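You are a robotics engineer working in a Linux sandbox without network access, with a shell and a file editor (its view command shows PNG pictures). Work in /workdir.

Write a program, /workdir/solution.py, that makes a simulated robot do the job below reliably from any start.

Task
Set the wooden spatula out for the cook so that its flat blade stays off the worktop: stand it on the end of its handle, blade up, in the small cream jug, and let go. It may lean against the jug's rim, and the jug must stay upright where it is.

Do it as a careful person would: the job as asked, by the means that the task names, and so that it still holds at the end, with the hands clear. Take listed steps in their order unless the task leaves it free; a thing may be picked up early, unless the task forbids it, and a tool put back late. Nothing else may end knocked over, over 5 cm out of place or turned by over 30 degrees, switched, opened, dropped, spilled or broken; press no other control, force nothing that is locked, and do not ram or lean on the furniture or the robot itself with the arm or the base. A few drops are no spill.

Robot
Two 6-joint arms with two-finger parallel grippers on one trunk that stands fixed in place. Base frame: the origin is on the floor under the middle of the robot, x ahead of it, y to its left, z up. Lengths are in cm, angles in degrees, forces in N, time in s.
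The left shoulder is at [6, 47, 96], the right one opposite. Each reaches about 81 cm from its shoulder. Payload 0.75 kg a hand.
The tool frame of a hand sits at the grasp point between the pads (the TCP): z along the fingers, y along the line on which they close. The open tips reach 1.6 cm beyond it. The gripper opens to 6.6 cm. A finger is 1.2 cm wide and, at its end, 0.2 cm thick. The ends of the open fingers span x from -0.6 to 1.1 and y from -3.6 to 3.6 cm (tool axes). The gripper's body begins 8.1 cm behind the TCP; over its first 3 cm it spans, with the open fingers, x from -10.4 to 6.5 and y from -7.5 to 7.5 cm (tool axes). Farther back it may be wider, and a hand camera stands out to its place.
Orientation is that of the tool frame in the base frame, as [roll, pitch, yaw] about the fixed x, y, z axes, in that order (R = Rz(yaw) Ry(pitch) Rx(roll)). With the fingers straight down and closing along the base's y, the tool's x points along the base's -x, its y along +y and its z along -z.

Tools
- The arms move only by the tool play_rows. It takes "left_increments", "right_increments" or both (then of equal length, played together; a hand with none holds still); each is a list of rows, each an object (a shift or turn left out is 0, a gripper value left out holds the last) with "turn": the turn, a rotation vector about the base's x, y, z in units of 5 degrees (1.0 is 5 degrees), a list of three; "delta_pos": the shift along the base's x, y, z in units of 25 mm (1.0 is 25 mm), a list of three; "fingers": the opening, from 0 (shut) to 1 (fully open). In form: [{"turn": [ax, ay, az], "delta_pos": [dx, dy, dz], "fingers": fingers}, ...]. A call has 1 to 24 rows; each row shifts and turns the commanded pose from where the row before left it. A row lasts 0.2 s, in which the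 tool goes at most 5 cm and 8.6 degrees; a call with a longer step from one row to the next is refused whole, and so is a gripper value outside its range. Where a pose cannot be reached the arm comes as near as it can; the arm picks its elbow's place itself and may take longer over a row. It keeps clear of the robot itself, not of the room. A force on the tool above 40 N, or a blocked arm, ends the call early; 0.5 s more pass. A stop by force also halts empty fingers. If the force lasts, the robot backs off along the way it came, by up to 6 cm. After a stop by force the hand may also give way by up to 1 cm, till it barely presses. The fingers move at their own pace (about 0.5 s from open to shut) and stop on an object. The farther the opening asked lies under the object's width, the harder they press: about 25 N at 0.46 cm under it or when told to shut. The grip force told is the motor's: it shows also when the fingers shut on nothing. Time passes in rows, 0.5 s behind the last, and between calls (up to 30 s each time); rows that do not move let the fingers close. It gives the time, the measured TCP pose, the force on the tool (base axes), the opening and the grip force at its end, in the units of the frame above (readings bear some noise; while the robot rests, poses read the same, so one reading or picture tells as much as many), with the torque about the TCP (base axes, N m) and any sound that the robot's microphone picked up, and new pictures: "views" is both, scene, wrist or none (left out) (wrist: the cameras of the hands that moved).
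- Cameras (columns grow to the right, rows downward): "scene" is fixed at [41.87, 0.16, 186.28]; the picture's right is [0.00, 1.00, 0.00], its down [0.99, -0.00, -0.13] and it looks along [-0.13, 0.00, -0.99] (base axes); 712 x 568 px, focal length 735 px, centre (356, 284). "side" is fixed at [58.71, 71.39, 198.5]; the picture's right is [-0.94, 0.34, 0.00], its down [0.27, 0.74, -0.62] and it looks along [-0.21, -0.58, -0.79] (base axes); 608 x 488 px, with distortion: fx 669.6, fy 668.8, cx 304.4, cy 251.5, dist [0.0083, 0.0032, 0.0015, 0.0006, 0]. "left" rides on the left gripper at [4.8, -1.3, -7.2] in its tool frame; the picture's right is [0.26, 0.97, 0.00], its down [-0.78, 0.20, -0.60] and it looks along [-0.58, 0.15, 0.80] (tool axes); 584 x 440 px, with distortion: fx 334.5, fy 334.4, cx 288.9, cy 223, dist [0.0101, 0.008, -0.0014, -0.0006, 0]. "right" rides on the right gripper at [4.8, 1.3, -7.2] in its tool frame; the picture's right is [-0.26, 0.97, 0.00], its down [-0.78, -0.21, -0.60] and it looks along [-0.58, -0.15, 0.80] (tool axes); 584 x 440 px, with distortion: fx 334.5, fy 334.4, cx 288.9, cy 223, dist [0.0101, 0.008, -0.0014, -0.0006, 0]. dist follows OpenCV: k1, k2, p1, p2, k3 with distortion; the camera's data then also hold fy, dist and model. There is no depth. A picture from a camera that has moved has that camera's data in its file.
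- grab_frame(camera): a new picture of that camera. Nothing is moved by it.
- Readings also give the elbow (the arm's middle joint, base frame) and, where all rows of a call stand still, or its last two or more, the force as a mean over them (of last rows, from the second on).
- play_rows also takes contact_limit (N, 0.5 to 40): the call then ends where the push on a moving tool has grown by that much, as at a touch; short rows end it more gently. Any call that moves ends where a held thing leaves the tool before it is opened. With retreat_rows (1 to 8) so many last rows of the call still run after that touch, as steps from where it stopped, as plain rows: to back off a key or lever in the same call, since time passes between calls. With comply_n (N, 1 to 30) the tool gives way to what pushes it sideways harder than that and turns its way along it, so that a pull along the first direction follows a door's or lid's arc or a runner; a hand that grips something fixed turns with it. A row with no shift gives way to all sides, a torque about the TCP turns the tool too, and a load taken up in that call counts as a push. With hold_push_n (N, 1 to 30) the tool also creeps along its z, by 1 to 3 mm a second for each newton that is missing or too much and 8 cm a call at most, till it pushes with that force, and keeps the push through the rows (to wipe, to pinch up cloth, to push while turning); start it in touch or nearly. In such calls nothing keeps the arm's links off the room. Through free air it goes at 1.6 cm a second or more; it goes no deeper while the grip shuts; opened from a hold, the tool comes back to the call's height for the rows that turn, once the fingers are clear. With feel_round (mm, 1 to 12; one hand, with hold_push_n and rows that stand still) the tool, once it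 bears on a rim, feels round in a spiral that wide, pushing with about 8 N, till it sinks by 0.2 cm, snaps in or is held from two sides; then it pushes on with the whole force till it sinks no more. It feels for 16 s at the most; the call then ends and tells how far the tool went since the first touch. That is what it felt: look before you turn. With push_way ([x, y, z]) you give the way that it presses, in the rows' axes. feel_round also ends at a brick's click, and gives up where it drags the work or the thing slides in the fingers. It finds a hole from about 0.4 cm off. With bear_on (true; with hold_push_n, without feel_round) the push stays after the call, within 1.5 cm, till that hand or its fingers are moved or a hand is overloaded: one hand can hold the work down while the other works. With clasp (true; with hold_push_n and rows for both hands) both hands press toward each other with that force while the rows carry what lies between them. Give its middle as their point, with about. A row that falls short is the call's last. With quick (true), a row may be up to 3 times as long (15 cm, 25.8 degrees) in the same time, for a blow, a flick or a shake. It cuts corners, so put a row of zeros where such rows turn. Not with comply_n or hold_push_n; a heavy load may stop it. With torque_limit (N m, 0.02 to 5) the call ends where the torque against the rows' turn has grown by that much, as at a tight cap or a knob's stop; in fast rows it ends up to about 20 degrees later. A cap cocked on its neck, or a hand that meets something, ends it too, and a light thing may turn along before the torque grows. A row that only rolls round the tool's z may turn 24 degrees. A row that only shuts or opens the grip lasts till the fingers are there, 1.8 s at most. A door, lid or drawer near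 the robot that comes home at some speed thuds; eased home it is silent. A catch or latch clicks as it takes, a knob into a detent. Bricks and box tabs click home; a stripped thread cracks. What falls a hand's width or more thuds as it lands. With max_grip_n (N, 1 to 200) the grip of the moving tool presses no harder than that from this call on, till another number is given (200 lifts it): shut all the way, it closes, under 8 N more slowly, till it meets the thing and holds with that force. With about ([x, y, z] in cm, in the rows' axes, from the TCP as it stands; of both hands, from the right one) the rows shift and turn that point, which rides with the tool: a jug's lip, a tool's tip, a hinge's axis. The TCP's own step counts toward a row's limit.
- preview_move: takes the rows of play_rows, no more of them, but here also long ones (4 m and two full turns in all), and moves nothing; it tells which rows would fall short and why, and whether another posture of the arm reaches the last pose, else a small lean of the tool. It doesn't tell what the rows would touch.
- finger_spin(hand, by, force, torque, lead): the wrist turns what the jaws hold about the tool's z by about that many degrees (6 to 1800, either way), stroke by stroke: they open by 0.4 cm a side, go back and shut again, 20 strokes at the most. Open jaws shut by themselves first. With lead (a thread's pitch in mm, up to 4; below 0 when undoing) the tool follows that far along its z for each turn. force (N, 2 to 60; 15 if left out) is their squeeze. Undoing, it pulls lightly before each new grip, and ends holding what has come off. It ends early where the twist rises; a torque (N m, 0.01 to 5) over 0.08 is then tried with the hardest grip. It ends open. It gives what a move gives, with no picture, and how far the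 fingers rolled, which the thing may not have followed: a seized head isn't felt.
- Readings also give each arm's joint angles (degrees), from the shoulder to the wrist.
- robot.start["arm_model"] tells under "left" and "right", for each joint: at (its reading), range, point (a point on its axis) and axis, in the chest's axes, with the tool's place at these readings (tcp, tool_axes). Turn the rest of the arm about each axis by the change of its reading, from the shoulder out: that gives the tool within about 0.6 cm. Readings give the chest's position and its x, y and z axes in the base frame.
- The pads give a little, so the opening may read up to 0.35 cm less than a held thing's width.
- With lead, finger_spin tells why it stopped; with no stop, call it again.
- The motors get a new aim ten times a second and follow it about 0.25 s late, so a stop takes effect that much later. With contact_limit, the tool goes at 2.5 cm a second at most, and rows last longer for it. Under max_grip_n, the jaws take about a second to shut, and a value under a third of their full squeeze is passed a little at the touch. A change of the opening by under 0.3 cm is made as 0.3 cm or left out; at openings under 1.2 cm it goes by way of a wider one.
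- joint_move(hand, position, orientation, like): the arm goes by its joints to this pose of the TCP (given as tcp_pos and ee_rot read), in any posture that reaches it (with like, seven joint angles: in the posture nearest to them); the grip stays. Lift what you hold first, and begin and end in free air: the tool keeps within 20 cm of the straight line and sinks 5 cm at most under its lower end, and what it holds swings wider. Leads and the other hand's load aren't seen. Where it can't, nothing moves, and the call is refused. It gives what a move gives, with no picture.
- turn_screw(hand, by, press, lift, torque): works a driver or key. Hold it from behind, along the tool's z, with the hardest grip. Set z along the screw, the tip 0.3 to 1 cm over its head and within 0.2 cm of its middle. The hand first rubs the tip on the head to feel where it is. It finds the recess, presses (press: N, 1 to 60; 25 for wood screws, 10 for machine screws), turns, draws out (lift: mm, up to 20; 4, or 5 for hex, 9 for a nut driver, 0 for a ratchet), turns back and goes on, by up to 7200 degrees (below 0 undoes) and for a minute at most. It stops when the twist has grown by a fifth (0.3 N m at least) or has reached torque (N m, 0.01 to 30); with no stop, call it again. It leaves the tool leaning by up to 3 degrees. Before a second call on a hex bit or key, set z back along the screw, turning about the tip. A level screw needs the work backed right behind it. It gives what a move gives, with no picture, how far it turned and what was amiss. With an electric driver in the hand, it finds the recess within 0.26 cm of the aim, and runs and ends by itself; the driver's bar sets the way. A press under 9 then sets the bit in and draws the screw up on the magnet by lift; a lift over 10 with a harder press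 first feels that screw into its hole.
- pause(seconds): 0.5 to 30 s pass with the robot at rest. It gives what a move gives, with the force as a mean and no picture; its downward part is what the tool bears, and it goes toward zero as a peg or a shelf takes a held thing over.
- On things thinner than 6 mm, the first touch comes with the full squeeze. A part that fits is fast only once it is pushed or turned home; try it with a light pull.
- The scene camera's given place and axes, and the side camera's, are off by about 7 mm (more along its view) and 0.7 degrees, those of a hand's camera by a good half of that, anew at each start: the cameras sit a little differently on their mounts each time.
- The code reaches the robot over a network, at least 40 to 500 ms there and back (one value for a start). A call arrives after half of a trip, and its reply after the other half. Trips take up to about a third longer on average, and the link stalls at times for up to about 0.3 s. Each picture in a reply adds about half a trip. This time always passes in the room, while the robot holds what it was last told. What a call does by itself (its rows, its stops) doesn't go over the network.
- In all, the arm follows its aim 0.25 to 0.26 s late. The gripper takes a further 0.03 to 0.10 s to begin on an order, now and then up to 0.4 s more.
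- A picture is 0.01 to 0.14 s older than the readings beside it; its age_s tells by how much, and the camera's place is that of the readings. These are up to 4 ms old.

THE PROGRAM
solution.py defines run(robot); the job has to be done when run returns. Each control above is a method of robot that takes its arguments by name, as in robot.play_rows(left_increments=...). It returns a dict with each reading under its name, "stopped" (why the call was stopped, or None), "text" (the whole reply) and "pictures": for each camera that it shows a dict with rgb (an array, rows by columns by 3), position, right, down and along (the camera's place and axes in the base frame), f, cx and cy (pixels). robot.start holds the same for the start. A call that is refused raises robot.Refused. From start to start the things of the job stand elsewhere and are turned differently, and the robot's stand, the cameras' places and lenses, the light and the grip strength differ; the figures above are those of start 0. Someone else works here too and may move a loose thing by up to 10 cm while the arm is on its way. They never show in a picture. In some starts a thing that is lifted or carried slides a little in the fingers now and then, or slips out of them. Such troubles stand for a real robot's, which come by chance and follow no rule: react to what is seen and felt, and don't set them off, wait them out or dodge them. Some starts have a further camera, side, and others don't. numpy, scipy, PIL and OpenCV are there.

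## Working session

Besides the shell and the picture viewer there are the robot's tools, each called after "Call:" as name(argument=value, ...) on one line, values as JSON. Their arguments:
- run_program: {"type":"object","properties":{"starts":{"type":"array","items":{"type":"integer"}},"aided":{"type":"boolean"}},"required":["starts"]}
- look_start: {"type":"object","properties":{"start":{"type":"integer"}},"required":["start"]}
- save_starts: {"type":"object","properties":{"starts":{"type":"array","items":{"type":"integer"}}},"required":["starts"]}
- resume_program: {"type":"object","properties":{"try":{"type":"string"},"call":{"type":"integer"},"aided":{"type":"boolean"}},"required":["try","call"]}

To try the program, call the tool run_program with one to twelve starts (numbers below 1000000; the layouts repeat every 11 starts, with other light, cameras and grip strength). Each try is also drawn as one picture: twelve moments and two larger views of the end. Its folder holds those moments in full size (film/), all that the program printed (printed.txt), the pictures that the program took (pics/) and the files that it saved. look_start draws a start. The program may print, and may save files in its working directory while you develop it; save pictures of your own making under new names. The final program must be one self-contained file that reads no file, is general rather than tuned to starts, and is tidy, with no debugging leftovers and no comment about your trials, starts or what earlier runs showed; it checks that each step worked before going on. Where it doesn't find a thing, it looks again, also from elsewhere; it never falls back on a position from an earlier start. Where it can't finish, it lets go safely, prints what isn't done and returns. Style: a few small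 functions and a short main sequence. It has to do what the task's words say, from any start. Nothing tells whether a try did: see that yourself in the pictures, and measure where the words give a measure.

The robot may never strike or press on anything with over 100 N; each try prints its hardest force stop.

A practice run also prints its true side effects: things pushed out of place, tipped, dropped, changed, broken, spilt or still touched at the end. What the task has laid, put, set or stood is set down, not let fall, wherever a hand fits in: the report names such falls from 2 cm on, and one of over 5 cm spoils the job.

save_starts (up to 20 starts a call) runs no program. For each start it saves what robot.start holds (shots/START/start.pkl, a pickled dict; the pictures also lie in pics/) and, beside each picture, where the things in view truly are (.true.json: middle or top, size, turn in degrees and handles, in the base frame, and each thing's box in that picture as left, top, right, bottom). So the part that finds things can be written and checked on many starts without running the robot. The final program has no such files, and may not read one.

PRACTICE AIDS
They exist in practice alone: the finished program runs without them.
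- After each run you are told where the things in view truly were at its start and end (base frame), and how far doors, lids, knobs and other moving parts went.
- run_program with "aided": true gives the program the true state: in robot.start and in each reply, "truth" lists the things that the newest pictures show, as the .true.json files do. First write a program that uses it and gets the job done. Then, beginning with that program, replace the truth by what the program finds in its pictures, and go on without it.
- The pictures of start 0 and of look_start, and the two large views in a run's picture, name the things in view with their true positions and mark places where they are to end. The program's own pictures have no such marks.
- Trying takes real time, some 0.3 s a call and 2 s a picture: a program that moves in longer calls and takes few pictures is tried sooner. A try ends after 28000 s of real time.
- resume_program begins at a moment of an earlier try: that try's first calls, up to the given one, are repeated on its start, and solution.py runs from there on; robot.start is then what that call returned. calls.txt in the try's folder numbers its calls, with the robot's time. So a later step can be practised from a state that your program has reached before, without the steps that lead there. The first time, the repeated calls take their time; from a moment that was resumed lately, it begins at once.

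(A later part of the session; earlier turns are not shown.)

```bash
cd /workdir; cat > dev/main.py <<'E'
"""Stand the wooden spatula, handle down, in the cream jug.

One hand picks the spatula up and turns it upright over the jug. The other hand's camera sights the handle's end
against the jug's mouth from two sides, so that the errors of the arms and cameras cancel.
Lengths are in cm, angles in degrees. The spatula's frame lies at the end of its handle, x toward the blade.
"""
import itertools
from collections import namedtuple

import cv2
import numpy as np
from scipy.spatial.transform import Rotation

UP = np.array([0.0, 0.0, 1.0])
TOP = 92.3                  # the worktop
RIM = TOP + 10.0            # the jug's rim
DEPTH = 9.2                 # from the rim to the jug's floor
LENGTH, HALF_THICK = 29.7, 0.55
TRAVEL_Z = RIM + 5.0        # above the things on the worktop, with room for the arm's sag
HOVER = 4.0                 # the handle's end above the rim before it goes in
SIDE_LEAN = 9.0             # the spatula is set in leaning, so that it settles gently on the rim
HAND = np.array([[0, 3.6, 1.6], [0, -3.6, 1.6], [6.5, 0, -7], [6.5, 0, -11], [-10.4, 0, -8.1], [-10.4, 0, -12],
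                 [2, 7.5, -8.1], [2, -7.5, -8.1], [-2, 7.5, -8.1], [-2, -7.5, -8.1], [4, 0, -20], [-4, 0, -20]])
SPATULA_ENDS = np.array([[0, 0, 0], [LENGTH, 3, 0], [LENGTH, -3, 0]])

Pose = namedtuple("Pose", "p R")


class Setback(Exception):
    """A step did not work: the job begins again with a new look."""


# ---------------------------------------------------------------- geometry

def turn(axes, *degrees):
    return Rotation.from_euler(axes, np.squeeze(degrees), degrees=True).as_matrix()


def spin(vector):
    return Rotation.from_rotvec(vector, degrees=True).as_matrix()


def twist(R):
    return Rotation.from_matrix(R).as_rotvec(degrees=True)


def unit(v):
    return v / np.linalg.norm(v)


def bearing(v):
    return np.degrees(np.arctan2(v[1], v[0]))


def apart(a, b):
    """Distance as seen from above."""
    return np.linalg.norm((a - b)[..., :2], axis=-1)


def place(pose, points):
    return pose.p + points @ pose.R.T


def compose(a, b):
    return Pose(place(a, b.p), a.R @ b.R)


def inverse(a):
    return Pose(-a.R.T @ a.p, a.R.T)


# ---------------------------------------------------------------- seeing

def rings(sections):
    """A body's cross sections, from (place along its x axis, half width, half thickness)."""
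    angle = np.linspace(0, 2 * np.pi, 24, endpoint=False)
    return np.array([np.c_[np.full(24, x), w * np.cos(angle), t * np.sin(angle)] for x, w, t in sections])


KNOB = [(0, .1, .1), (.25, .6, .35), (.8, .92, .5), (2, .97, .55), (3, .85, .55), (3.8, .64, .55)]
BLADE = [(22.3, .55, .5), (23, 1, .35), (24.6, 2.55, .25), (25.4, 2.85, .2), (29.3, 2.85, .15), (LENGTH, 1, .1)]
SPATULA = rings(KNOB + BLADE)
HANDLE_END = rings([(-2.5, .6, .55), (0, .6, .55)] + KNOB + [(13, .6, .55)])
SHAFT = rings([(2, .6, .55), (11, .58, .53)])
JUG = rings([(height - 10, r, r) for height, r in
             [(.15, 2.95), (1, 3.2), (2.2, 3.62), (3.5, 3.75), (5, 3.57), (6.5, 3.23), (8, 3), (9, 3), (9.8, 3.1)]])
STANDING = turn("Y", -90)


class Picture:
    """A camera's picture, as a wood tone and a brightness measured against its dark, neutral parts."""

    def __init__(self, robot, name):
        self.camera = robot.grab_frame(camera=name)["pictures"][name]
        self.eye = self.camera["position"]
        rgb = self.camera["rgb"].astype(np.float32)
        level = rgb.sum(2)
        low, high = np.percentile(level, [15, 55])
        r, g, b = np.moveaxis(rgb / (rgb[(level >= low) & (level <= high)].mean(0) + 1e-3), -1, 0)
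        self.wood, self.light = (r - b) / (r + b + 1), np.log(g + 0.5) / 4

    def sample(self, tone, points):
        """The tone where a grid of points shows, NaN outside the picture."""
        c = self.camera
        seen = (points - self.eye) @ np.array([c["right"], c["down"], c["along"]]).T
        x, y = np.moveaxis(seen[..., :2] / np.maximum(seen[..., 2:], 1e-3), -1, 0).clip(-3, 3)
        k1, k2, p1, p2, _ = c.get("dist", np.zeros(5))
        r = x * x + y * y
        gain = 1 + k1 * r + k2 * r * r
        u = c["cx"] + c["f"] * (x * gain + 2 * p1 * x * y + p2 * (r + 2 * x * x))
        v = c["cy"] + c.get("fy", c["f"]) * (y * gain + 2 * p2 * x * y + p1 * (r + 2 * y * y))
        return cv2.remap(tone, u.astype(np.float32), v.astype(np.float32), cv2.INTER_LINEAR, borderValue=np.nan)

    def facing(self, point):
        """The plane through a point that faces the camera."""
        normal = unit(self.eye - point)
        across = unit(np.cross(UP, normal))
        return Pose(point, np.c_[across, np.cross(normal, across), normal])

    def match(self, tone, body, poses, plane, reach, cell, blank=0):
        """Slide the body's outline, in each of the poses, over the plane. Gives the best fit (0 to 1) and its pose.

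        The body's first `blank` sections mark where it must not go on."""
        eye = place(inverse(plane), self.eye)
        bodies = np.array([place(compose(inverse(plane), pose), body) for pose in poses])
        outlines = (eye + (bodies - eye) * eye[2] / (eye[2] - bodies[..., 2:]))[..., :2] / cell
        size, steps = int(np.abs(outlines).max()) + 5, np.round(np.ones(2) * reach / cell).astype(int)
        u, v = np.meshgrid(*[np.arange(-n, n + 1) * cell for n in steps + size])
        edges = slopes(self.sample(tone, place(plane, np.dstack([u, v, 0 * u]))))
        edges /= cv2.dilate(np.linalg.norm(edges, axis=2), np.ones((5, 5)))[..., None] + 0.015
        fits = []
        for pose, outline in zip(poses, outlines):
            _, fit, _, at = cv2.minMaxLoc(cv2.matchTemplate(edges, stencil(outline, size, blank), cv2.TM_CCORR))
            fits.append((fit, Pose(pose.p + plane.R[:, :2] @ (at - steps) * cell, pose.R)))
        return best(fits)


def best(scored):
    return max(scored, key=lambda item: item[0])


def slopes(image):
    return np.nan_to_num(np.dstack(np.gradient(cv2.GaussianBlur(image, (0, 0), 1.0))))


def stencil(outline, size, blank):
    fine = np.zeros((6 * size + 3, 6 * size + 3), np.float32)
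    for i, pair in enumerate(zip(outline, outline[1:])):
        hull = cv2.convexHull(np.round((np.concatenate(pair) + size) * 3 + 1).astype(np.int32))
        cv2.fillConvexPoly(fine, hull, -1.0 if i < blank else 1.0)
    slope = slopes(cv2.resize(fine, (2 * size + 1, 2 * size + 1), interpolation=cv2.INTER_AREA))
    return slope * 0.32 / np.sum(slope ** 2)


def find_spatula(picture, around, reach, yaws):
    """The spatula as it lies on the worktop."""
    body, middle = SPATULA - [LENGTH / 2, 0, 0], np.r_[around[:2], TOP + HALF_THICK]
    for cell in (0.35, 0.2):
        poses = [Pose(middle, turn("Z", yaw)) for yaw in yaws]
        fit, (middle, R) = picture.match(picture.wood, body, poses, Pose(middle, np.eye(3)), reach, cell)
        reach, yaws = 1.5, bearing(R[:, 0]) + np.arange(-3, 3.1, 0.75)
    return fit, Pose(middle - LENGTH / 2 * R[:, 0], R)


def find_jug(picture, around):
    """The middle of the mouth of a jug that stands on the worktop near a place."""
    mouth = np.r_[around[:2], RIM]
    for reach, cell in ((8, 0.3), (2, 0.2)):
        fit, (mouth, _) = picture.match(picture.light, JUG, [Pose(mouth, STANDING)], Pose(mouth, np.eye(3)), reach, cell)
    return fit, mouth


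def sight_jug(picture, mouth):
    """The jug's mouth as a hand's camera sees it, placed by its direction and size."""
    for reach, depth, cell in ((13, 9, 0.25), (2, 4.5, 0.15), (1, 1.5, 0.1)):
        plane = picture.facing(mouth)
        poses = [Pose(mouth + d * plane.R[:, 2], STANDING) for d in np.linspace(-depth, depth, 7)]
        fit, (mouth, _) = picture.match(picture.light, JUG, poses, plane, reach, cell)
    debug("   jug", round(fit, 2), mouth)
    if fit < 0.35:
        raise Setback("the jug is not in sight")
    return mouth


def sight_handle(picture, spatula):
    """The end of the held spatula's handle; only its direction from the camera is measured."""
    for reach, swing, cell in ((10, 36, 0.2), (1, 3, 0.1)):
        plane = picture.facing(spatula.p)
        poses = [Pose(spatula.p, spin(a * plane.R[:, 2]) @ spatula.R) for a in np.linspace(-swing, swing, 25)]
        fit, spatula = picture.match(picture.wood, HANDLE_END, poses, plane, reach, cell, blank=1)
    debug("   handle", round(fit, 2), spatula.p, spatula.R[:, 0])
    if fit < 0.25:
        raise Setback("the spatula's handle is not in sight")
    return spatula


def shaft_in_jug(picture, mouth):
    """Whether the handle rises out of the jug's mouth."""
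    plane = picture.facing(sight_jug(picture, mouth))
    poses = [Pose(plane.p, spin(a * plane.R[:, 2]) @ STANDING) for a in range(-36, 37, 2)]
    fit, pose = picture.match(picture.wood, SHAFT, poses, plane, (3, 0), 0.15)
    debug("   shaft", round(fit, 2), pose.p - plane.p, pose.R[:, 0])
    return fit > 0.3


def agreed(sightings, enough):
    """The place on which the cameras agree best, or None. A sighting is (camera, fit, points)."""
    groups = []
    for _, _, here in sightings:
        near = sorted((s for s in sightings if apart(s[2], here).max() < 6), key=lambda s: s[1])
        _, fits, points = zip(*{s[0]: s for s in near}.values())
        weights = np.maximum(np.array(fits) - 0.25, 1e-6)
        groups.append((weights.sum(), np.average(points, axis=0, weights=weights)))
    support, points = best(groups)
    debug("   support", round(support, 2), [(round(s[1], 2), s[2].round(1).tolist()) for s in sightings if s[1] > 0.4])
    return points if support > enough else None


# ---------------------------------------------------------------- moving

class Arm:
    """One arm. `aim` is the commanded pose of its tool, `pose` the measured one, and `grasp` the tool's pose in the
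    frame of the spatula while it holds that."""

    WRIST_ZERO = turn("Y", 90)

    def __init__(self, robot, name):
        self.robot, self.name, self.grasp = robot, name, None
        model = robot.start["arm_model"][name]
        shoulder, elbow, wrist = np.array(model["point"])[[1, 3, 5]]
        self.shoulder = shoulder + robot.start["chest position"]
        self.side = np.sign(self.shoulder[1])
        self.upper, self.fore, self.hand = map(np.linalg.norm, (elbow - shoulder, wrist - elbow, model["tcp"] - wrist))
        self.read(robot.start)
        self.aim = self.pose
        camera = robot.start["pictures"][name]
        self.eye, self.gaze = place(inverse(self.pose), camera["position"]), self.pose.R.T @ camera["along"]

    def read(self, reply):
        self.pose = Pose(np.array(reply[self.name + "_tcp_pos"]), turn("xyz", *reply[self.name + "_ee_rot"]))
        self.gap = reply[self.name + "_finger_gap"]

    def joints(self, pose):
        """Waist, upper arm's pitch, elbow and the three wrist angles that give a pose."""
        wrist = pose.p - self.hand * pose.R[:, 2] - self.shoulder
        far = np.linalg.norm(wrist)
        elbow = np.arccos(np.clip((far ** 2 - self.upper ** 2 - self.fore ** 2) / (2 * self.upper * self.fore), -1, 1))
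        pitch = -np.arcsin(wrist[2] / far) - np.arctan2(self.fore * np.sin(elbow), self.upper + self.fore * np.cos(elbow))
        q = np.r_[bearing(wrist), np.degrees([pitch, elbow])]
        in_forearm = turn("ZY", q[0], q[1] + q[2]).T @ pose.R @ self.WRIST_ZERO.T
        return np.r_[q, Rotation.from_matrix(in_forearm).as_euler("XYX", degrees=True)]

    def pose_at(self, q):
        upper, fore = turn("ZY", q[0], q[1]), turn("ZY", q[0], q[1] + q[2])
        R = fore @ turn("XYX", *q[3:]) @ self.WRIST_ZERO
        return Pose(self.shoulder + self.upper * upper[:, 0] + self.fore * fore[:, 0] + self.hand * R[:, 2], R)

    def strain(self, pose):
        """0 for an easy pose, more near the joints' limits and straight postures, infinite out of reach."""
        waist, pitch, elbow, roll, bend, wrist = self.joints(pose)
        room = np.array([130 - abs(waist), -12 - pitch, pitch + 150, elbow - 15, 150 - elbow,
                         170 - abs(roll), bend - 12, 122 - bend, 170 - abs(wrist)])
        return np.inf if room.min() <= 0 else np.sum(np.clip(1 - room / 25, 0, 1) ** 2)

    def looking_at(self, target, azimuth, elevation, distance):
        """The pose in which this hand's camera sees the target from that side."""
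        ray = -turn("ZY", azimuth, -elevation)[:, 0]
        R = Rotation.align_vectors([ray, UP], [self.gaze, [-1, 0, 0]], weights=[np.inf, 1])[0].as_matrix()
        return Pose(target - distance * ray - R @ self.eye, R)

    def look(self):
        return Picture(self.robot, self.name)

    def spatula(self):
        return compose(self.pose, inverse(self.grasp))

    def play(self, rows):
        reply = self.robot.play_rows(**{self.name + "_increments": rows})
        self.read(reply)
        if reply["stopped"]:
            self.aim = self.pose
        debug_move(self, reply)
        if self.grasp and self.gap < 0.4:
            self.grasp = None
            raise Setback("the spatula slipped out of the fingers")
        if reply["stopped"]:
            raise Setback(reply["stopped"])

    def grip(self, *openings):
        self.play([{"fingers": opening} for opening in openings] + [{}])

    def follow(self, poses):
        for first in range(0, len(poses), 24):
            rows = []
            for pose in poses[first:first + 24]:
                rows.append({"delta_pos": ((pose.p - self.aim.p) / 2.5).tolist(),
                             "turn": (twist(pose.R @ self.aim.R.T) / 5).tolist()})
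                self.aim = pose
            self.play(rows)

    def shift(self, by):
        steps = np.linspace(0, 1, int(np.linalg.norm(by) / 1.2) + 2)[1:]
        self.follow([Pose(self.aim.p + by * s, self.aim.R) for s in steps])

    def swing(self, postures):
        poses = [self.aim]
        for a, b in zip([self.joints(self.aim)] + postures, postures):
            for q in np.linspace(a, b, int(np.abs(b - a).max() * 2) + 2):
                pose = self.pose_at(q)
                if np.linalg.norm(pose.p - poses[-1].p) > 2.5 or np.linalg.norm(twist(pose.R @ poses[-1].R.T)) > 5:
                    poses.append(pose)
        self.follow(poses[1:] + [self.pose_at(postures[-1])])

    def cleared(self, q, height, mouth=None):
        """The posture, raised until hand and load are above that height and folded until they are off the jug."""
        points = np.r_[HAND, place(inverse(self.grasp), SPATULA_ENDS)] if self.grasp else HAND
        while q[1] > -150:
            now = place(self.pose_at(q), points)
            if now[:, 2].min() < height:
                q = q + [0, -0.25, 0, 0, 0, 0]
            elif mouth is not None and apart(now, mouth).min() < 16:
                q = q + [0, -0.5, 0.5, 0, 0, 0]
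            else:
                break
        return q

    def travel(self, goal, height=0, around=None):
        """Go over the things on the worktop (and around a jug) to the goal, or to that height above it.

        The move ends downward: the shoulder lags far more when it rises."""
        q = self.cleared(self.joints(goal), height)
        way = [self.cleared(w, TRAVEL_Z, around) for w in np.linspace(self.joints(self.aim), q, 16)]
        way[-1][1] = min(way[-1][1], q[1] - 4)
        self.swing(way + [q])

    def touch_down(self, goal):
        """Sink onto the goal until the worktop holds the hand up, then take the pressure off."""
        self.swing([self.joints(Pose(goal.p + 1.0 * UP, goal.R))])
        while self.aim.p[2] > goal.p[2] - 2.5 and (self.pose.p[2] - self.aim.p[2] < 1.3 or self.pose.p[2] > goal.p[2] + 2):
            self.shift(-0.5 * UP)
        debug("   touched", self.pose.p[2] - goal.p[2])
        self.shift((self.pose.p[2] - self.aim.p[2] - 0.2) * UP)


# ---------------------------------------------------------------- planning

def hold(along, tilt, flip):
    """The tool's pose in the spatula's frame: fingertips on the worktop, the hand tilted toward the blade."""
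    R = turn("Y", 180 + tilt) @ turn("Z", flip)
    return Pose(np.array([along, 0, 0]) - (1.6 - HALF_THICK) * R[:, 2], R)


def upright(mouth, stance, height):
    """The spatula's pose with its end that high above the rim; it enters at the middle and ends leaning."""
    R = turn("ZYZ", stance[0], -90 - stance[1], stance[2])
    slant = (R[:, 0] / R[2, 0] - UP) * min(0, height + DEPTH / 2)
    return Pose(mouth + height * UP + slant, R)


def crowding(pose, mouth):
    """0 where the gripper's body is well clear of jug and worktop, infinite where it may touch."""
    points = place(pose, HAND[2:])
    room = min(np.maximum(apart(points, mouth) - 8, points[:, 2] - RIM).min(), points[:, 2].min() - TOP - 2)
    return np.inf if room < 0.5 else np.clip(1 - room / 4, 0, 1) ** 2


def cheapest(options):
    return min(options, key=lambda option: option[0])


def plan_entry(arm, grasp, mouth):
    """The easiest stance (heading, lean toward the hand, lean to the side) for putting the spatula in."""
    options = []
    for swerve, lean in itertools.product(range(-60, 61, 10), (-8, 0, 8)):
        stance = bearing(mouth - arm.shoulder) + swerve, lean, arm.side * SIDE_LEAN
        poses = [compose(upright(mouth, stance, height), grasp) for height in (HOVER, -3, -DEPTH)]
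        rolls = np.array([arm.joints(pose)[[3, 5]] for pose in poses])
        effort = np.ptp(rolls, axis=0).max() / 150 + np.abs(rolls).sum() / 3000 + abs(swerve) / 200
        in_the_way = max(0, swerve * arm.side) / 30
        options.append((max(map(arm.strain, poses)) + crowding(poses[-1], mouth) + effort + in_the_way, stance))
    return cheapest(options)


def grasp_options(arms, alongs, tilts):
    return [((tilt / 35) ** 2 + abs(along - 18) / 10 + flip / 600, arm, hold(along, tilt, flip))
            for arm, along, tilt, flip in itertools.product(arms, alongs, tilts, (0, 180))]


def entry_options(arms, mouth):
    """The grasps from which the spatula can go into the jug."""
    options = [(cost + plan_entry(arm, grasp, mouth)[0], arm, grasp)
               for cost, arm, grasp in grasp_options(arms, (16, 18), range(-20, 21, 10))]
    return [option for option in options if np.isfinite(option[0])]


def plan_grasp(options, spatula, mouth):
    """The easiest of the options for a spatula that lies there; its cost is infinite if none reaches it."""
    poses = [compose(spatula, grasp) for _, _, grasp in options]
    return cheapest([(np.inf, None, None)] + [(cost + arm.strain(pose) + crowding(pose, mouth), arm, grasp)
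                                              for (cost, arm, grasp), pose in zip(options, poses)])


def plan_spot(arm, grasp, mouth, bare):
    """The best bare spot on which the arm can lay the spatula down for a new grasp."""
    options, spots = entry_options(arm.pair, mouth), [(np.inf, None)]
    for x, y, yaw in itertools.product(range(36, 53, 4), range(-18, 37, 6), range(0, 360, 20)):
        R = turn("Z", yaw)
        spot = Pose(np.array([x, y, TOP + HALF_THICK]) - LENGTH / 2 * R[:, 0], R)
        pose = compose(spot, grasp)
        cost = arm.strain(pose) + crowding(pose, mouth)
        if np.isfinite(cost) and bare(spot, mouth):
            effort = np.abs(arm.joints(pose) - arm.joints(arm.aim)).max() / 300
            spots.append((cost + effort + min(plan_grasp(options, spot, mouth)[0], 50), spot))
    debug("   spot", cheapest(spots))
    return cheapest(spots)[1]


def plan_views(helper, held, mouth):
    """Two poses from which the free hand sees the jug from different sides, clear of the holding hand."""
    sides = {}
    for azimuth, elevation, distance in itertools.product(range(0, 360, 10), (20, 28, 36), (37, 43, 50)):
        pose = helper.looking_at(mouth + 3 * UP, azimuth, elevation, distance)
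        room = np.linalg.norm(place(pose, HAND)[:, None] - place(held, HAND), axis=2).min()
        cost = helper.strain(pose) + max(0, 3 - room / 5) ** 2 + distance / 40 - elevation / 60
        if room > 9 and cost < sides.get(azimuth, (np.inf,))[0]:
            sides[azimuth] = cost, pose, (azimuth, elevation, distance)
    pairs = [(sides[a][0] + sides[b][0] + 4 * np.cos(np.radians(a - b)) ** 2, [sides[a][1], sides[b][1]], sides[a][2], sides[b][2])
             for a, b in itertools.combinations(sides, 2) if abs(np.sin(np.radians(a - b))) > 0.45]
    if not pairs:
        raise Setback("the free hand cannot see the jug from two sides")
    debug("   views", cheapest(pairs)[2:])
    return sorted(cheapest(pairs)[1], key=lambda pose: pose.p[0])


# ---------------------------------------------------------------- the job

LOOKOUTS = [(15, 125, 40, 45), (5, 150, 35, 40), (35, 165, 45, 36)]


def lookout(arm, index=0):
    y, azimuth, elevation, distance = LOOKOUTS[index]
    return arm.looking_at(np.array([45, arm.side * y, TOP]), arm.side * azimuth, elevation, distance)


def survey(robot, arms, mouth):
    """Find spatula and jug with all cameras, from one lookout after another."""
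    spatulas, jugs, pictures = [], [], []
    for index in range(len(LOOKOUTS)):
        for arm in arms:
            arm.travel(lookout(arm, index), around=mouth)
        for name in robot.start["pictures"]:
            pictures.append(picture := Picture(robot, name))
            fit, spatula = find_spatula(picture, np.array([48, 5]), (24, 48), range(0, 360, 4))
            spatulas.append(((name, index), fit, place(spatula, np.array([[0, 0, 0], [LENGTH, 0, 0]]))))
            for tile in itertools.product((32, 46, 60), range(-42, 43, 14)):
                jugs.append(((name, index), *find_jug(picture, np.array(tile))))
        ends, found = agreed(spatulas, 0.4), agreed(jugs, 0.4)
        if ends is not None and found is not None:
            return Pose(ends[0], turn("Z", bearing(ends[1] - ends[0]))), found, pictures
    raise Setback("the %s is not in sight" % ("spatula" if ends is None else "jug"))


def bare_test(pictures, spatula):
    """A test of whether a spot showed nothing but dark worktop, or the spatula itself, and is clear of the jug."""
    grid = np.dstack(np.meshgrid(np.arange(-1, LENGTH + 2), np.arange(-4, 5), 0)).astype(float)

    def bare(spot, mouth):
        points = place(spot, grid)
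        itself = (np.abs(place(inverse(spatula), points) - [LENGTH / 2, 0, 0]) < [19, 7, 1]).all(-1)
        light = np.array([picture.sample(picture.light, points) for picture in pictures])
        dark = (light < 0.22).sum(0) > (light >= 0.22).sum(0)
        return apart(points, mouth).min() > 10 and (dark | itself).all()
    return bare


def pick_up(arm, grasp, spatula):
    for height in (9, 2.5):
        arm.grip(1)
        goal = compose(spatula, grasp)
        if height > 5:
            arm.travel(goal, TOP + height)
        else:
            arm.swing([arm.cleared(arm.joints(goal), TOP + height)])
        fit, seen = find_spatula(arm.look(), place(spatula, np.array([LENGTH / 2, 0, 0])), 13,
                                 bearing(spatula.R[:, 0]) + np.arange(-45, 46, 3))
        miss = compose(seen, grasp).p - goal.p
        debug("   wrist", height, round(fit, 2), spatula.R.T @ miss, bearing(seen.R[:, 0]) - bearing(spatula.R[:, 0]))
        if fit < 0.25 or np.linalg.norm(miss) > 4.5 or np.isinf(arm.strain(compose(seen, grasp))):
            raise Setback("the spatula is not where it was seen")
        spatula = seen
    arm.grip(0.6)
    arm.touch_down(compose(spatula, grasp))
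    arm.grip(0)
    if not 0.6 < arm.gap < 1.5:
        arm.grip(0.6)
        raise Setback("the fingers did not shut on the handle")
    arm.grasp = grasp


def lay_down(arm, spot):
    goal = compose(spot, arm.grasp)
    arm.travel(goal, TOP + 3)
    arm.touch_down(goal)
    arm.grasp = None
    arm.grip(0.3, 0.6)


def sight(arm, helper, views, mouth):
    """Measure the held spatula against the jug. Corrects the arm's grasp; gives the mouth in the arm's readings."""
    held, rays, normals, gaps = arm.spatula(), [], [], []
    for view in views:
        if np.linalg.norm(view.p - helper.aim.p) > 0.1:
            helper.travel(view, around=mouth)
        picture = helper.look()
        jug, end = sight_jug(picture, mouth), sight_handle(picture, held)
        ray = unit(end.p - picture.eye)
        rays.append(np.eye(3) - np.outer(ray, ray))
        gaps.append(rays[-1] @ (end.p - jug))
        normals.append(unit(np.cross(ray, end.R[:, 0])))
    offset = np.linalg.lstsq(np.vstack(rays), np.concatenate(gaps), rcond=None)[0]
    axis = unit(np.linalg.solve(np.transpose(normals) @ normals + 0.05 * np.eye(3), held.R[:, 0]))
    R = Rotation.align_vectors([axis], [held.R[:, 0]])[0].as_matrix() @ held.R
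    pinch = place(held, np.array([arm.grasp.p[0], 0, 0]))
    end = pinch - axis * (pinch[2] - RIM - offset[2]) / axis[2]
    arm.grasp = compose(inverse(Pose(end, R)), arm.pose)
    debug("   sight", offset, "res", np.linalg.norm(np.vstack(rays) @ offset - np.concatenate(gaps)), "axis", axis, "turned", twist(R @ held.R.T), "L", arm.grasp.p)
    debug_truth(arm, offset, axis)
    return end - offset


def line_up(arm, helper, mouth):
    """Bring the handle's end over the jug's mouth, until two sightings in a row agree."""
    stance = None
    for attempt in range(7):
        if stance is None:
            cost, stance = plan_entry(arm, arm.grasp, mouth)
            debug("   entry", cost, stance)
            if np.isinf(cost):
                raise Setback("this grasp does not reach into the jug")
            views = plan_views(helper, compose(upright(mouth, stance, HOVER), arm.grasp), mouth)
            height = RIM + HOVER + 4
        arm.travel(compose(upright(mouth, stance, HOVER), arm.grasp), height)
        before, seen = arm.grasp, sight(arm, helper, views := views[::-1], mouth)
        slid = np.linalg.norm(inverse(before).p - inverse(arm.grasp).p)
        moved, mouth = apart(seen, mouth), seen
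        debug("   moved", moved, "slid", slid)
        if moved > 4 or slid > 4:
            stance = None
        elif not height and moved < 1 and slid < 1.5:
            return mouth, stance
        height = 0
    raise Setback("the sightings of the jug do not agree")


def lower(arm, mouth, stance):
    """Lower the spatula into the jug until it stands on its floor."""
    for height in (HOVER - 1, 1.5, 0, -2, -4, -6, -7.5):
        by = upright(mouth, stance, height).p - arm.spatula().p
        arm.shift(np.r_[by[:2], min(by[2], 0)])
    for _ in range(8):
        by = upright(mouth, stance, -DEPTH).p - arm.spatula().p
        debug("   lower", by)
        if by[2] > -0.15 or arm.pose.p[2] - arm.aim.p[2] > 1.5:
            break
        arm.shift(np.r_[by[:2] / 2, np.clip(by[2], -0.9, -0.5)])
    if by[2] < -1.5:
        raise Setback("the spatula does not go down to the jug's floor")


def let_go(arm):
    arm.grasp = None
    arm.grip(*np.linspace(0.25, 1, 10))
    arm.shift(-15 * unit(arm.aim.R[:, 2] * [1, 1, 0]) + 3 * UP)


def run(robot):
    arms = [Arm(robot, "left"), Arm(robot, "right")]
    for arm in arms:
        arm.pair = arms
    mouth = None
    for attempt in range(8):
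        try:
            spatula, mouth, pictures = survey(robot, arms, mouth)
            bare = bare_test(pictures, spatula)
            cost, arm, grasp = plan_grasp(entry_options(arms, mouth), spatula, mouth)
            debug("plan", cost, arm and arm.name, grasp and grasp.p, spatula.p, bearing(spatula.R[:, 0]), mouth)
            if cost > 3:
                cost, arm, grasp = plan_grasp(grasp_options(arms, range(10, 21, 2), range(-30, 31, 10)), spatula, mouth)
                if arm is None:
                    raise Setback("the spatula is out of reach")
                pick_up(arm, grasp, spatula)
                lay_down(arm, plan_spot(arm, grasp, mouth, bare) or spatula)
                continue
            helper = arms[arm is arms[0]]
            pick_up(arm, grasp, spatula)
            mouth, stance = line_up(arm, helper, mouth)
            lower(arm, mouth, stance)
            let_go(arm)
            if shaft_in_jug(helper.look(), mouth):
                print("The spatula stands in the jug.")
                return
        except Setback as setback:
            print("Setback:", setback)
            for arm in arms:
                if arm.grasp:
                    lay_down(arm, plan_spot(arm, arm.grasp, mouth, bare) or spatula)
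    print("Not done: the spatula does not stand in the jug.")
E
cat > dev/debug.py <<'E'


# ---- development only
import pickle
np.set_printoptions(precision=2, suppress=True, linewidth=200)
LOG = []
TRUTH = {}


def debug(*a):
    print(*[round(float(x), 2) if isinstance(x, (float, np.floating)) else x for x in a])


def debug_move(arm, r):
    n = arm.name
    extra = [l for l in r['text'].splitlines() if 'sound' in l or 'heard' in l or 'thud' in l]
    print(f"      t={r['t']} {n[0]} p={arm.pose.p} err={(arm.pose.p-arm.aim.p).round(1)} gap={arm.gap} F={r[n+'_wrist_force']} q={np.round(r[n+'_joint angles']).astype(int)[[0,1,3,4,5,6]]} {r['stopped'] or ''} {extra or ''}")


def true_state():
    s, j = TRUTH.get('wooden spatula'), TRUTH.get('milk jug')
    if not (s and j):
        return None
    c = np.array(s['centre']); a = unit(c - np.array(s['handles'][0]))
    return c - 14.85 * a, a, np.r_[(np.array(j['centre']) - 1.83 * turn('Z', j['yaw'])[:, 0])[:2], RIM]


def debug_truth(arm, offset, axis):
    t = true_state()
    if t:
        debug('   TRUE offset', t[0] - t[2], 'error', offset - (t[0] - t[2]), 'axis error', np.degrees(axis - t[1]))


class Spy:
    def __init__(self, robot):
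        self.robot, self.start, self.Refused = robot, robot.start, robot.Refused
        LOG.append(('start', robot.start))

    def note(self, r):
        for t in r.get('truth', []):
            if 'centre' in t and t['name'] in ('wooden spatula', 'milk jug'):
                old = TRUTH.get(t['name'])
                if not old or np.abs(np.array(old['centre']) - t['centre']).max() > 0.25:
                    print('   TRUTH', t['name'], t['centre'], t['yaw'], t['tilt'])
                TRUTH[t['name']] = t
        return r

    def grab_frame(self, camera):
        import inspect
        r = self.note(self.robot.grab_frame(camera=camera))
        LOG.append(([f.function for f in inspect.stack()[1:6]], r))
        return r

    def __getattr__(self, name):
        def call(**kw):
            r = self.note(getattr(self.robot, name)(**kw))
            LOG.append((name, r))
            return r
        return call


real_run = run


def run(robot):
    try:
        real_run(Spy(robot))
    finally:
        pickle.dump(LOG, open('log.pkl', 'wb'))
        print('.' * 1500)
E
cat dev/main.py dev/debug.py > solution.py
cat > dev/tsight.py <<'E'
import sys,pickle,time; sys.path[:0]=['/workdir']
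from solution import *
class Rb:
    def __init__(s,r): s.r=r
    def grab_frame(s,camera): return s.r
for run_ in ('003_start0','003_start1','003_start4'):
    L=pickle.load(open(f'runs/{run_}/log.pkl','rb')); rb=Rb(None); rb.start=L[0][1]; arm=Arm(rb,'left'); print(run_, [ (k,round(arm.strain(lookout(arm,k)),2),arm.joints(lookout(arm,k)).round()) for k in range(3)])
    for tag,r in L:
        if tag in('view0','view1','h2.5','back'):
            for t in r['truth']:
                if 'centre' in t: TRUTH[t['name']]=t
            tip,a,m=true_state(); pic=Picture(Rb(r),'right'); t=time.time(); print(tag)
            if tag=='back': print(shaft_in_jug(pic,m),a); continue
            R=upright(m,(-80,0,0),0).R
            j=sight_jug(pic,m+[1,-1,0]); e=sight_handle(pic,Pose(m+4*UP,R)); ray=unit(e.p-pic.eye); P=np.eye(3)-np.outer(ray,ray)
            print('      err',P@(e.p-j-(tip-m)),'axis',np.degrees(unit(np.cross(ray,e.R[:,0]))@a).round(1),round(time.time()-t,1))
E
python3 dev/tsight.py
```

```text
003_start0 [(0, np.float64(0.07), array([  -7., -101.,   84.,  -19.,  104.,   45.])), (1, np.float64(0.0), array([-61., -98.,  93.,   1.,  72., -29.])), (2, np.float64(0.0), array([  -8., -112.,   99.,  -12.,   94.,    6.]))]
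view0
   jug 0.72 [ 34.92 -11.07 102.2 ]
   handle 0.6 [ 36.25  -9.38 105.16] [ 0.   -0.09  1.  ]
      err [-0.09 -0.46 -0.23] axis -1.0 1.7
view1
   jug 0.46 [ 37.89 -12.1  103.38]
   handle 0.59 [ 36.9  -11.72 107.73] [ 0.08 -0.    1.  ]
      err [-0.   -0.13 -0.51] axis 2.3 1.7
h2.5
   jug 0.47 [ 37.89 -12.1  103.38]
   handle 0.66 [ 37.91 -12.45 105.34] [0.09 0.   1.  ]
      err [-0.08 -0.17 -0.49] axis 1.7 1.7
back
   jug 0.38 [36.57  0.81 94.6 ]
   shaft 0.53 [3.   0.04 0.  ] [ 0.48 -0.05  0.88]
True [ 0.36 -0.25  0.9 ]
003_start1 [(0, np.float64(0.07), array([  -7., -101.,   84.,  -19.,  104.,   44.])), (1, np.float64(0.0), array([-61., -97.,  93.,   1.,  72., -29.])), (2, np.float64(0.0), array([  -8., -112.,   99.,  -12.,   94.,    6.]))]
view0
   jug 0.62 [ 51.42  -6.11 102.53]
   handle 0.59 [ 50.45  -4.95 105.6 ] [-0.01  0.18  0.98]
      err [-0.24  0.14 -0.41] axis 2.2 1.6
view1
   jug 0.58 [ 49.95  -5.76 102.43]
   handle 0.57 [ 49.34  -6.25 105.82] [-0.01  0.    1.  ]
      err [-0.36 -0.06 -0.32] axis 0.7 1.7
h2.5
   jug 0.58 [ 49.95  -5.76 102.43]
   handle 0.58 [ 49.5   -6.49 105.16] [-0.03  0.01  1.  ]
      err [-0.01 -0.12 -0.34] axis 2.6 1.7
back
   jug 0.51 [ 49.88  -6.04 102.62]
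   shaft 0.68 [-0.3   0.04  0.  ] [-0.1   0.01  1.  ]
True [-0.03  0.43  0.9 ]
003_start4 [(0, np.float64(0.08), array([  -7., -100.,   84.,  -19.,  104.,   45.])), (1, np.float64(0.0), array([-60., -98.,  93.,   0.,  72., -28.])), (2, np.float64(0.0), array([  -8., -111.,   99.,  -12.,   94.,    6.]))]
view0
   jug 0.61 [ 45.93 -14.39 101.19]
   handle 0.6 [ 46.8  -15.96 102.96] [-0.    0.11  0.99]
      err [-0.09 -0.14 -0.13] axis -1.8 1.6
view1
   jug 0.59 [ 48.48 -14.7  104.85]
   handle 0.58 [ 49.09 -15.22 106.3 ] [-0.13  0.02  0.99]
      err [-0.02 -0.17 -0.57] axis -0.3 1.7
h2.5
   jug 0.54 [ 48.48 -14.7  104.85]
   handle 0.61 [ 48.3  -15.64 104.37] [-0.11  0.02  0.99]
      err [ 0.18 -0.22 -0.51] axis 1.0 1.7
back
   jug 0.57 [ 48.45 -14.52 104.84]
   shaft 0.72 [-1.18  0.19  0.  ] [-0.23  0.03  0.97]
True [-0.18  0.41  0.9 ]
```

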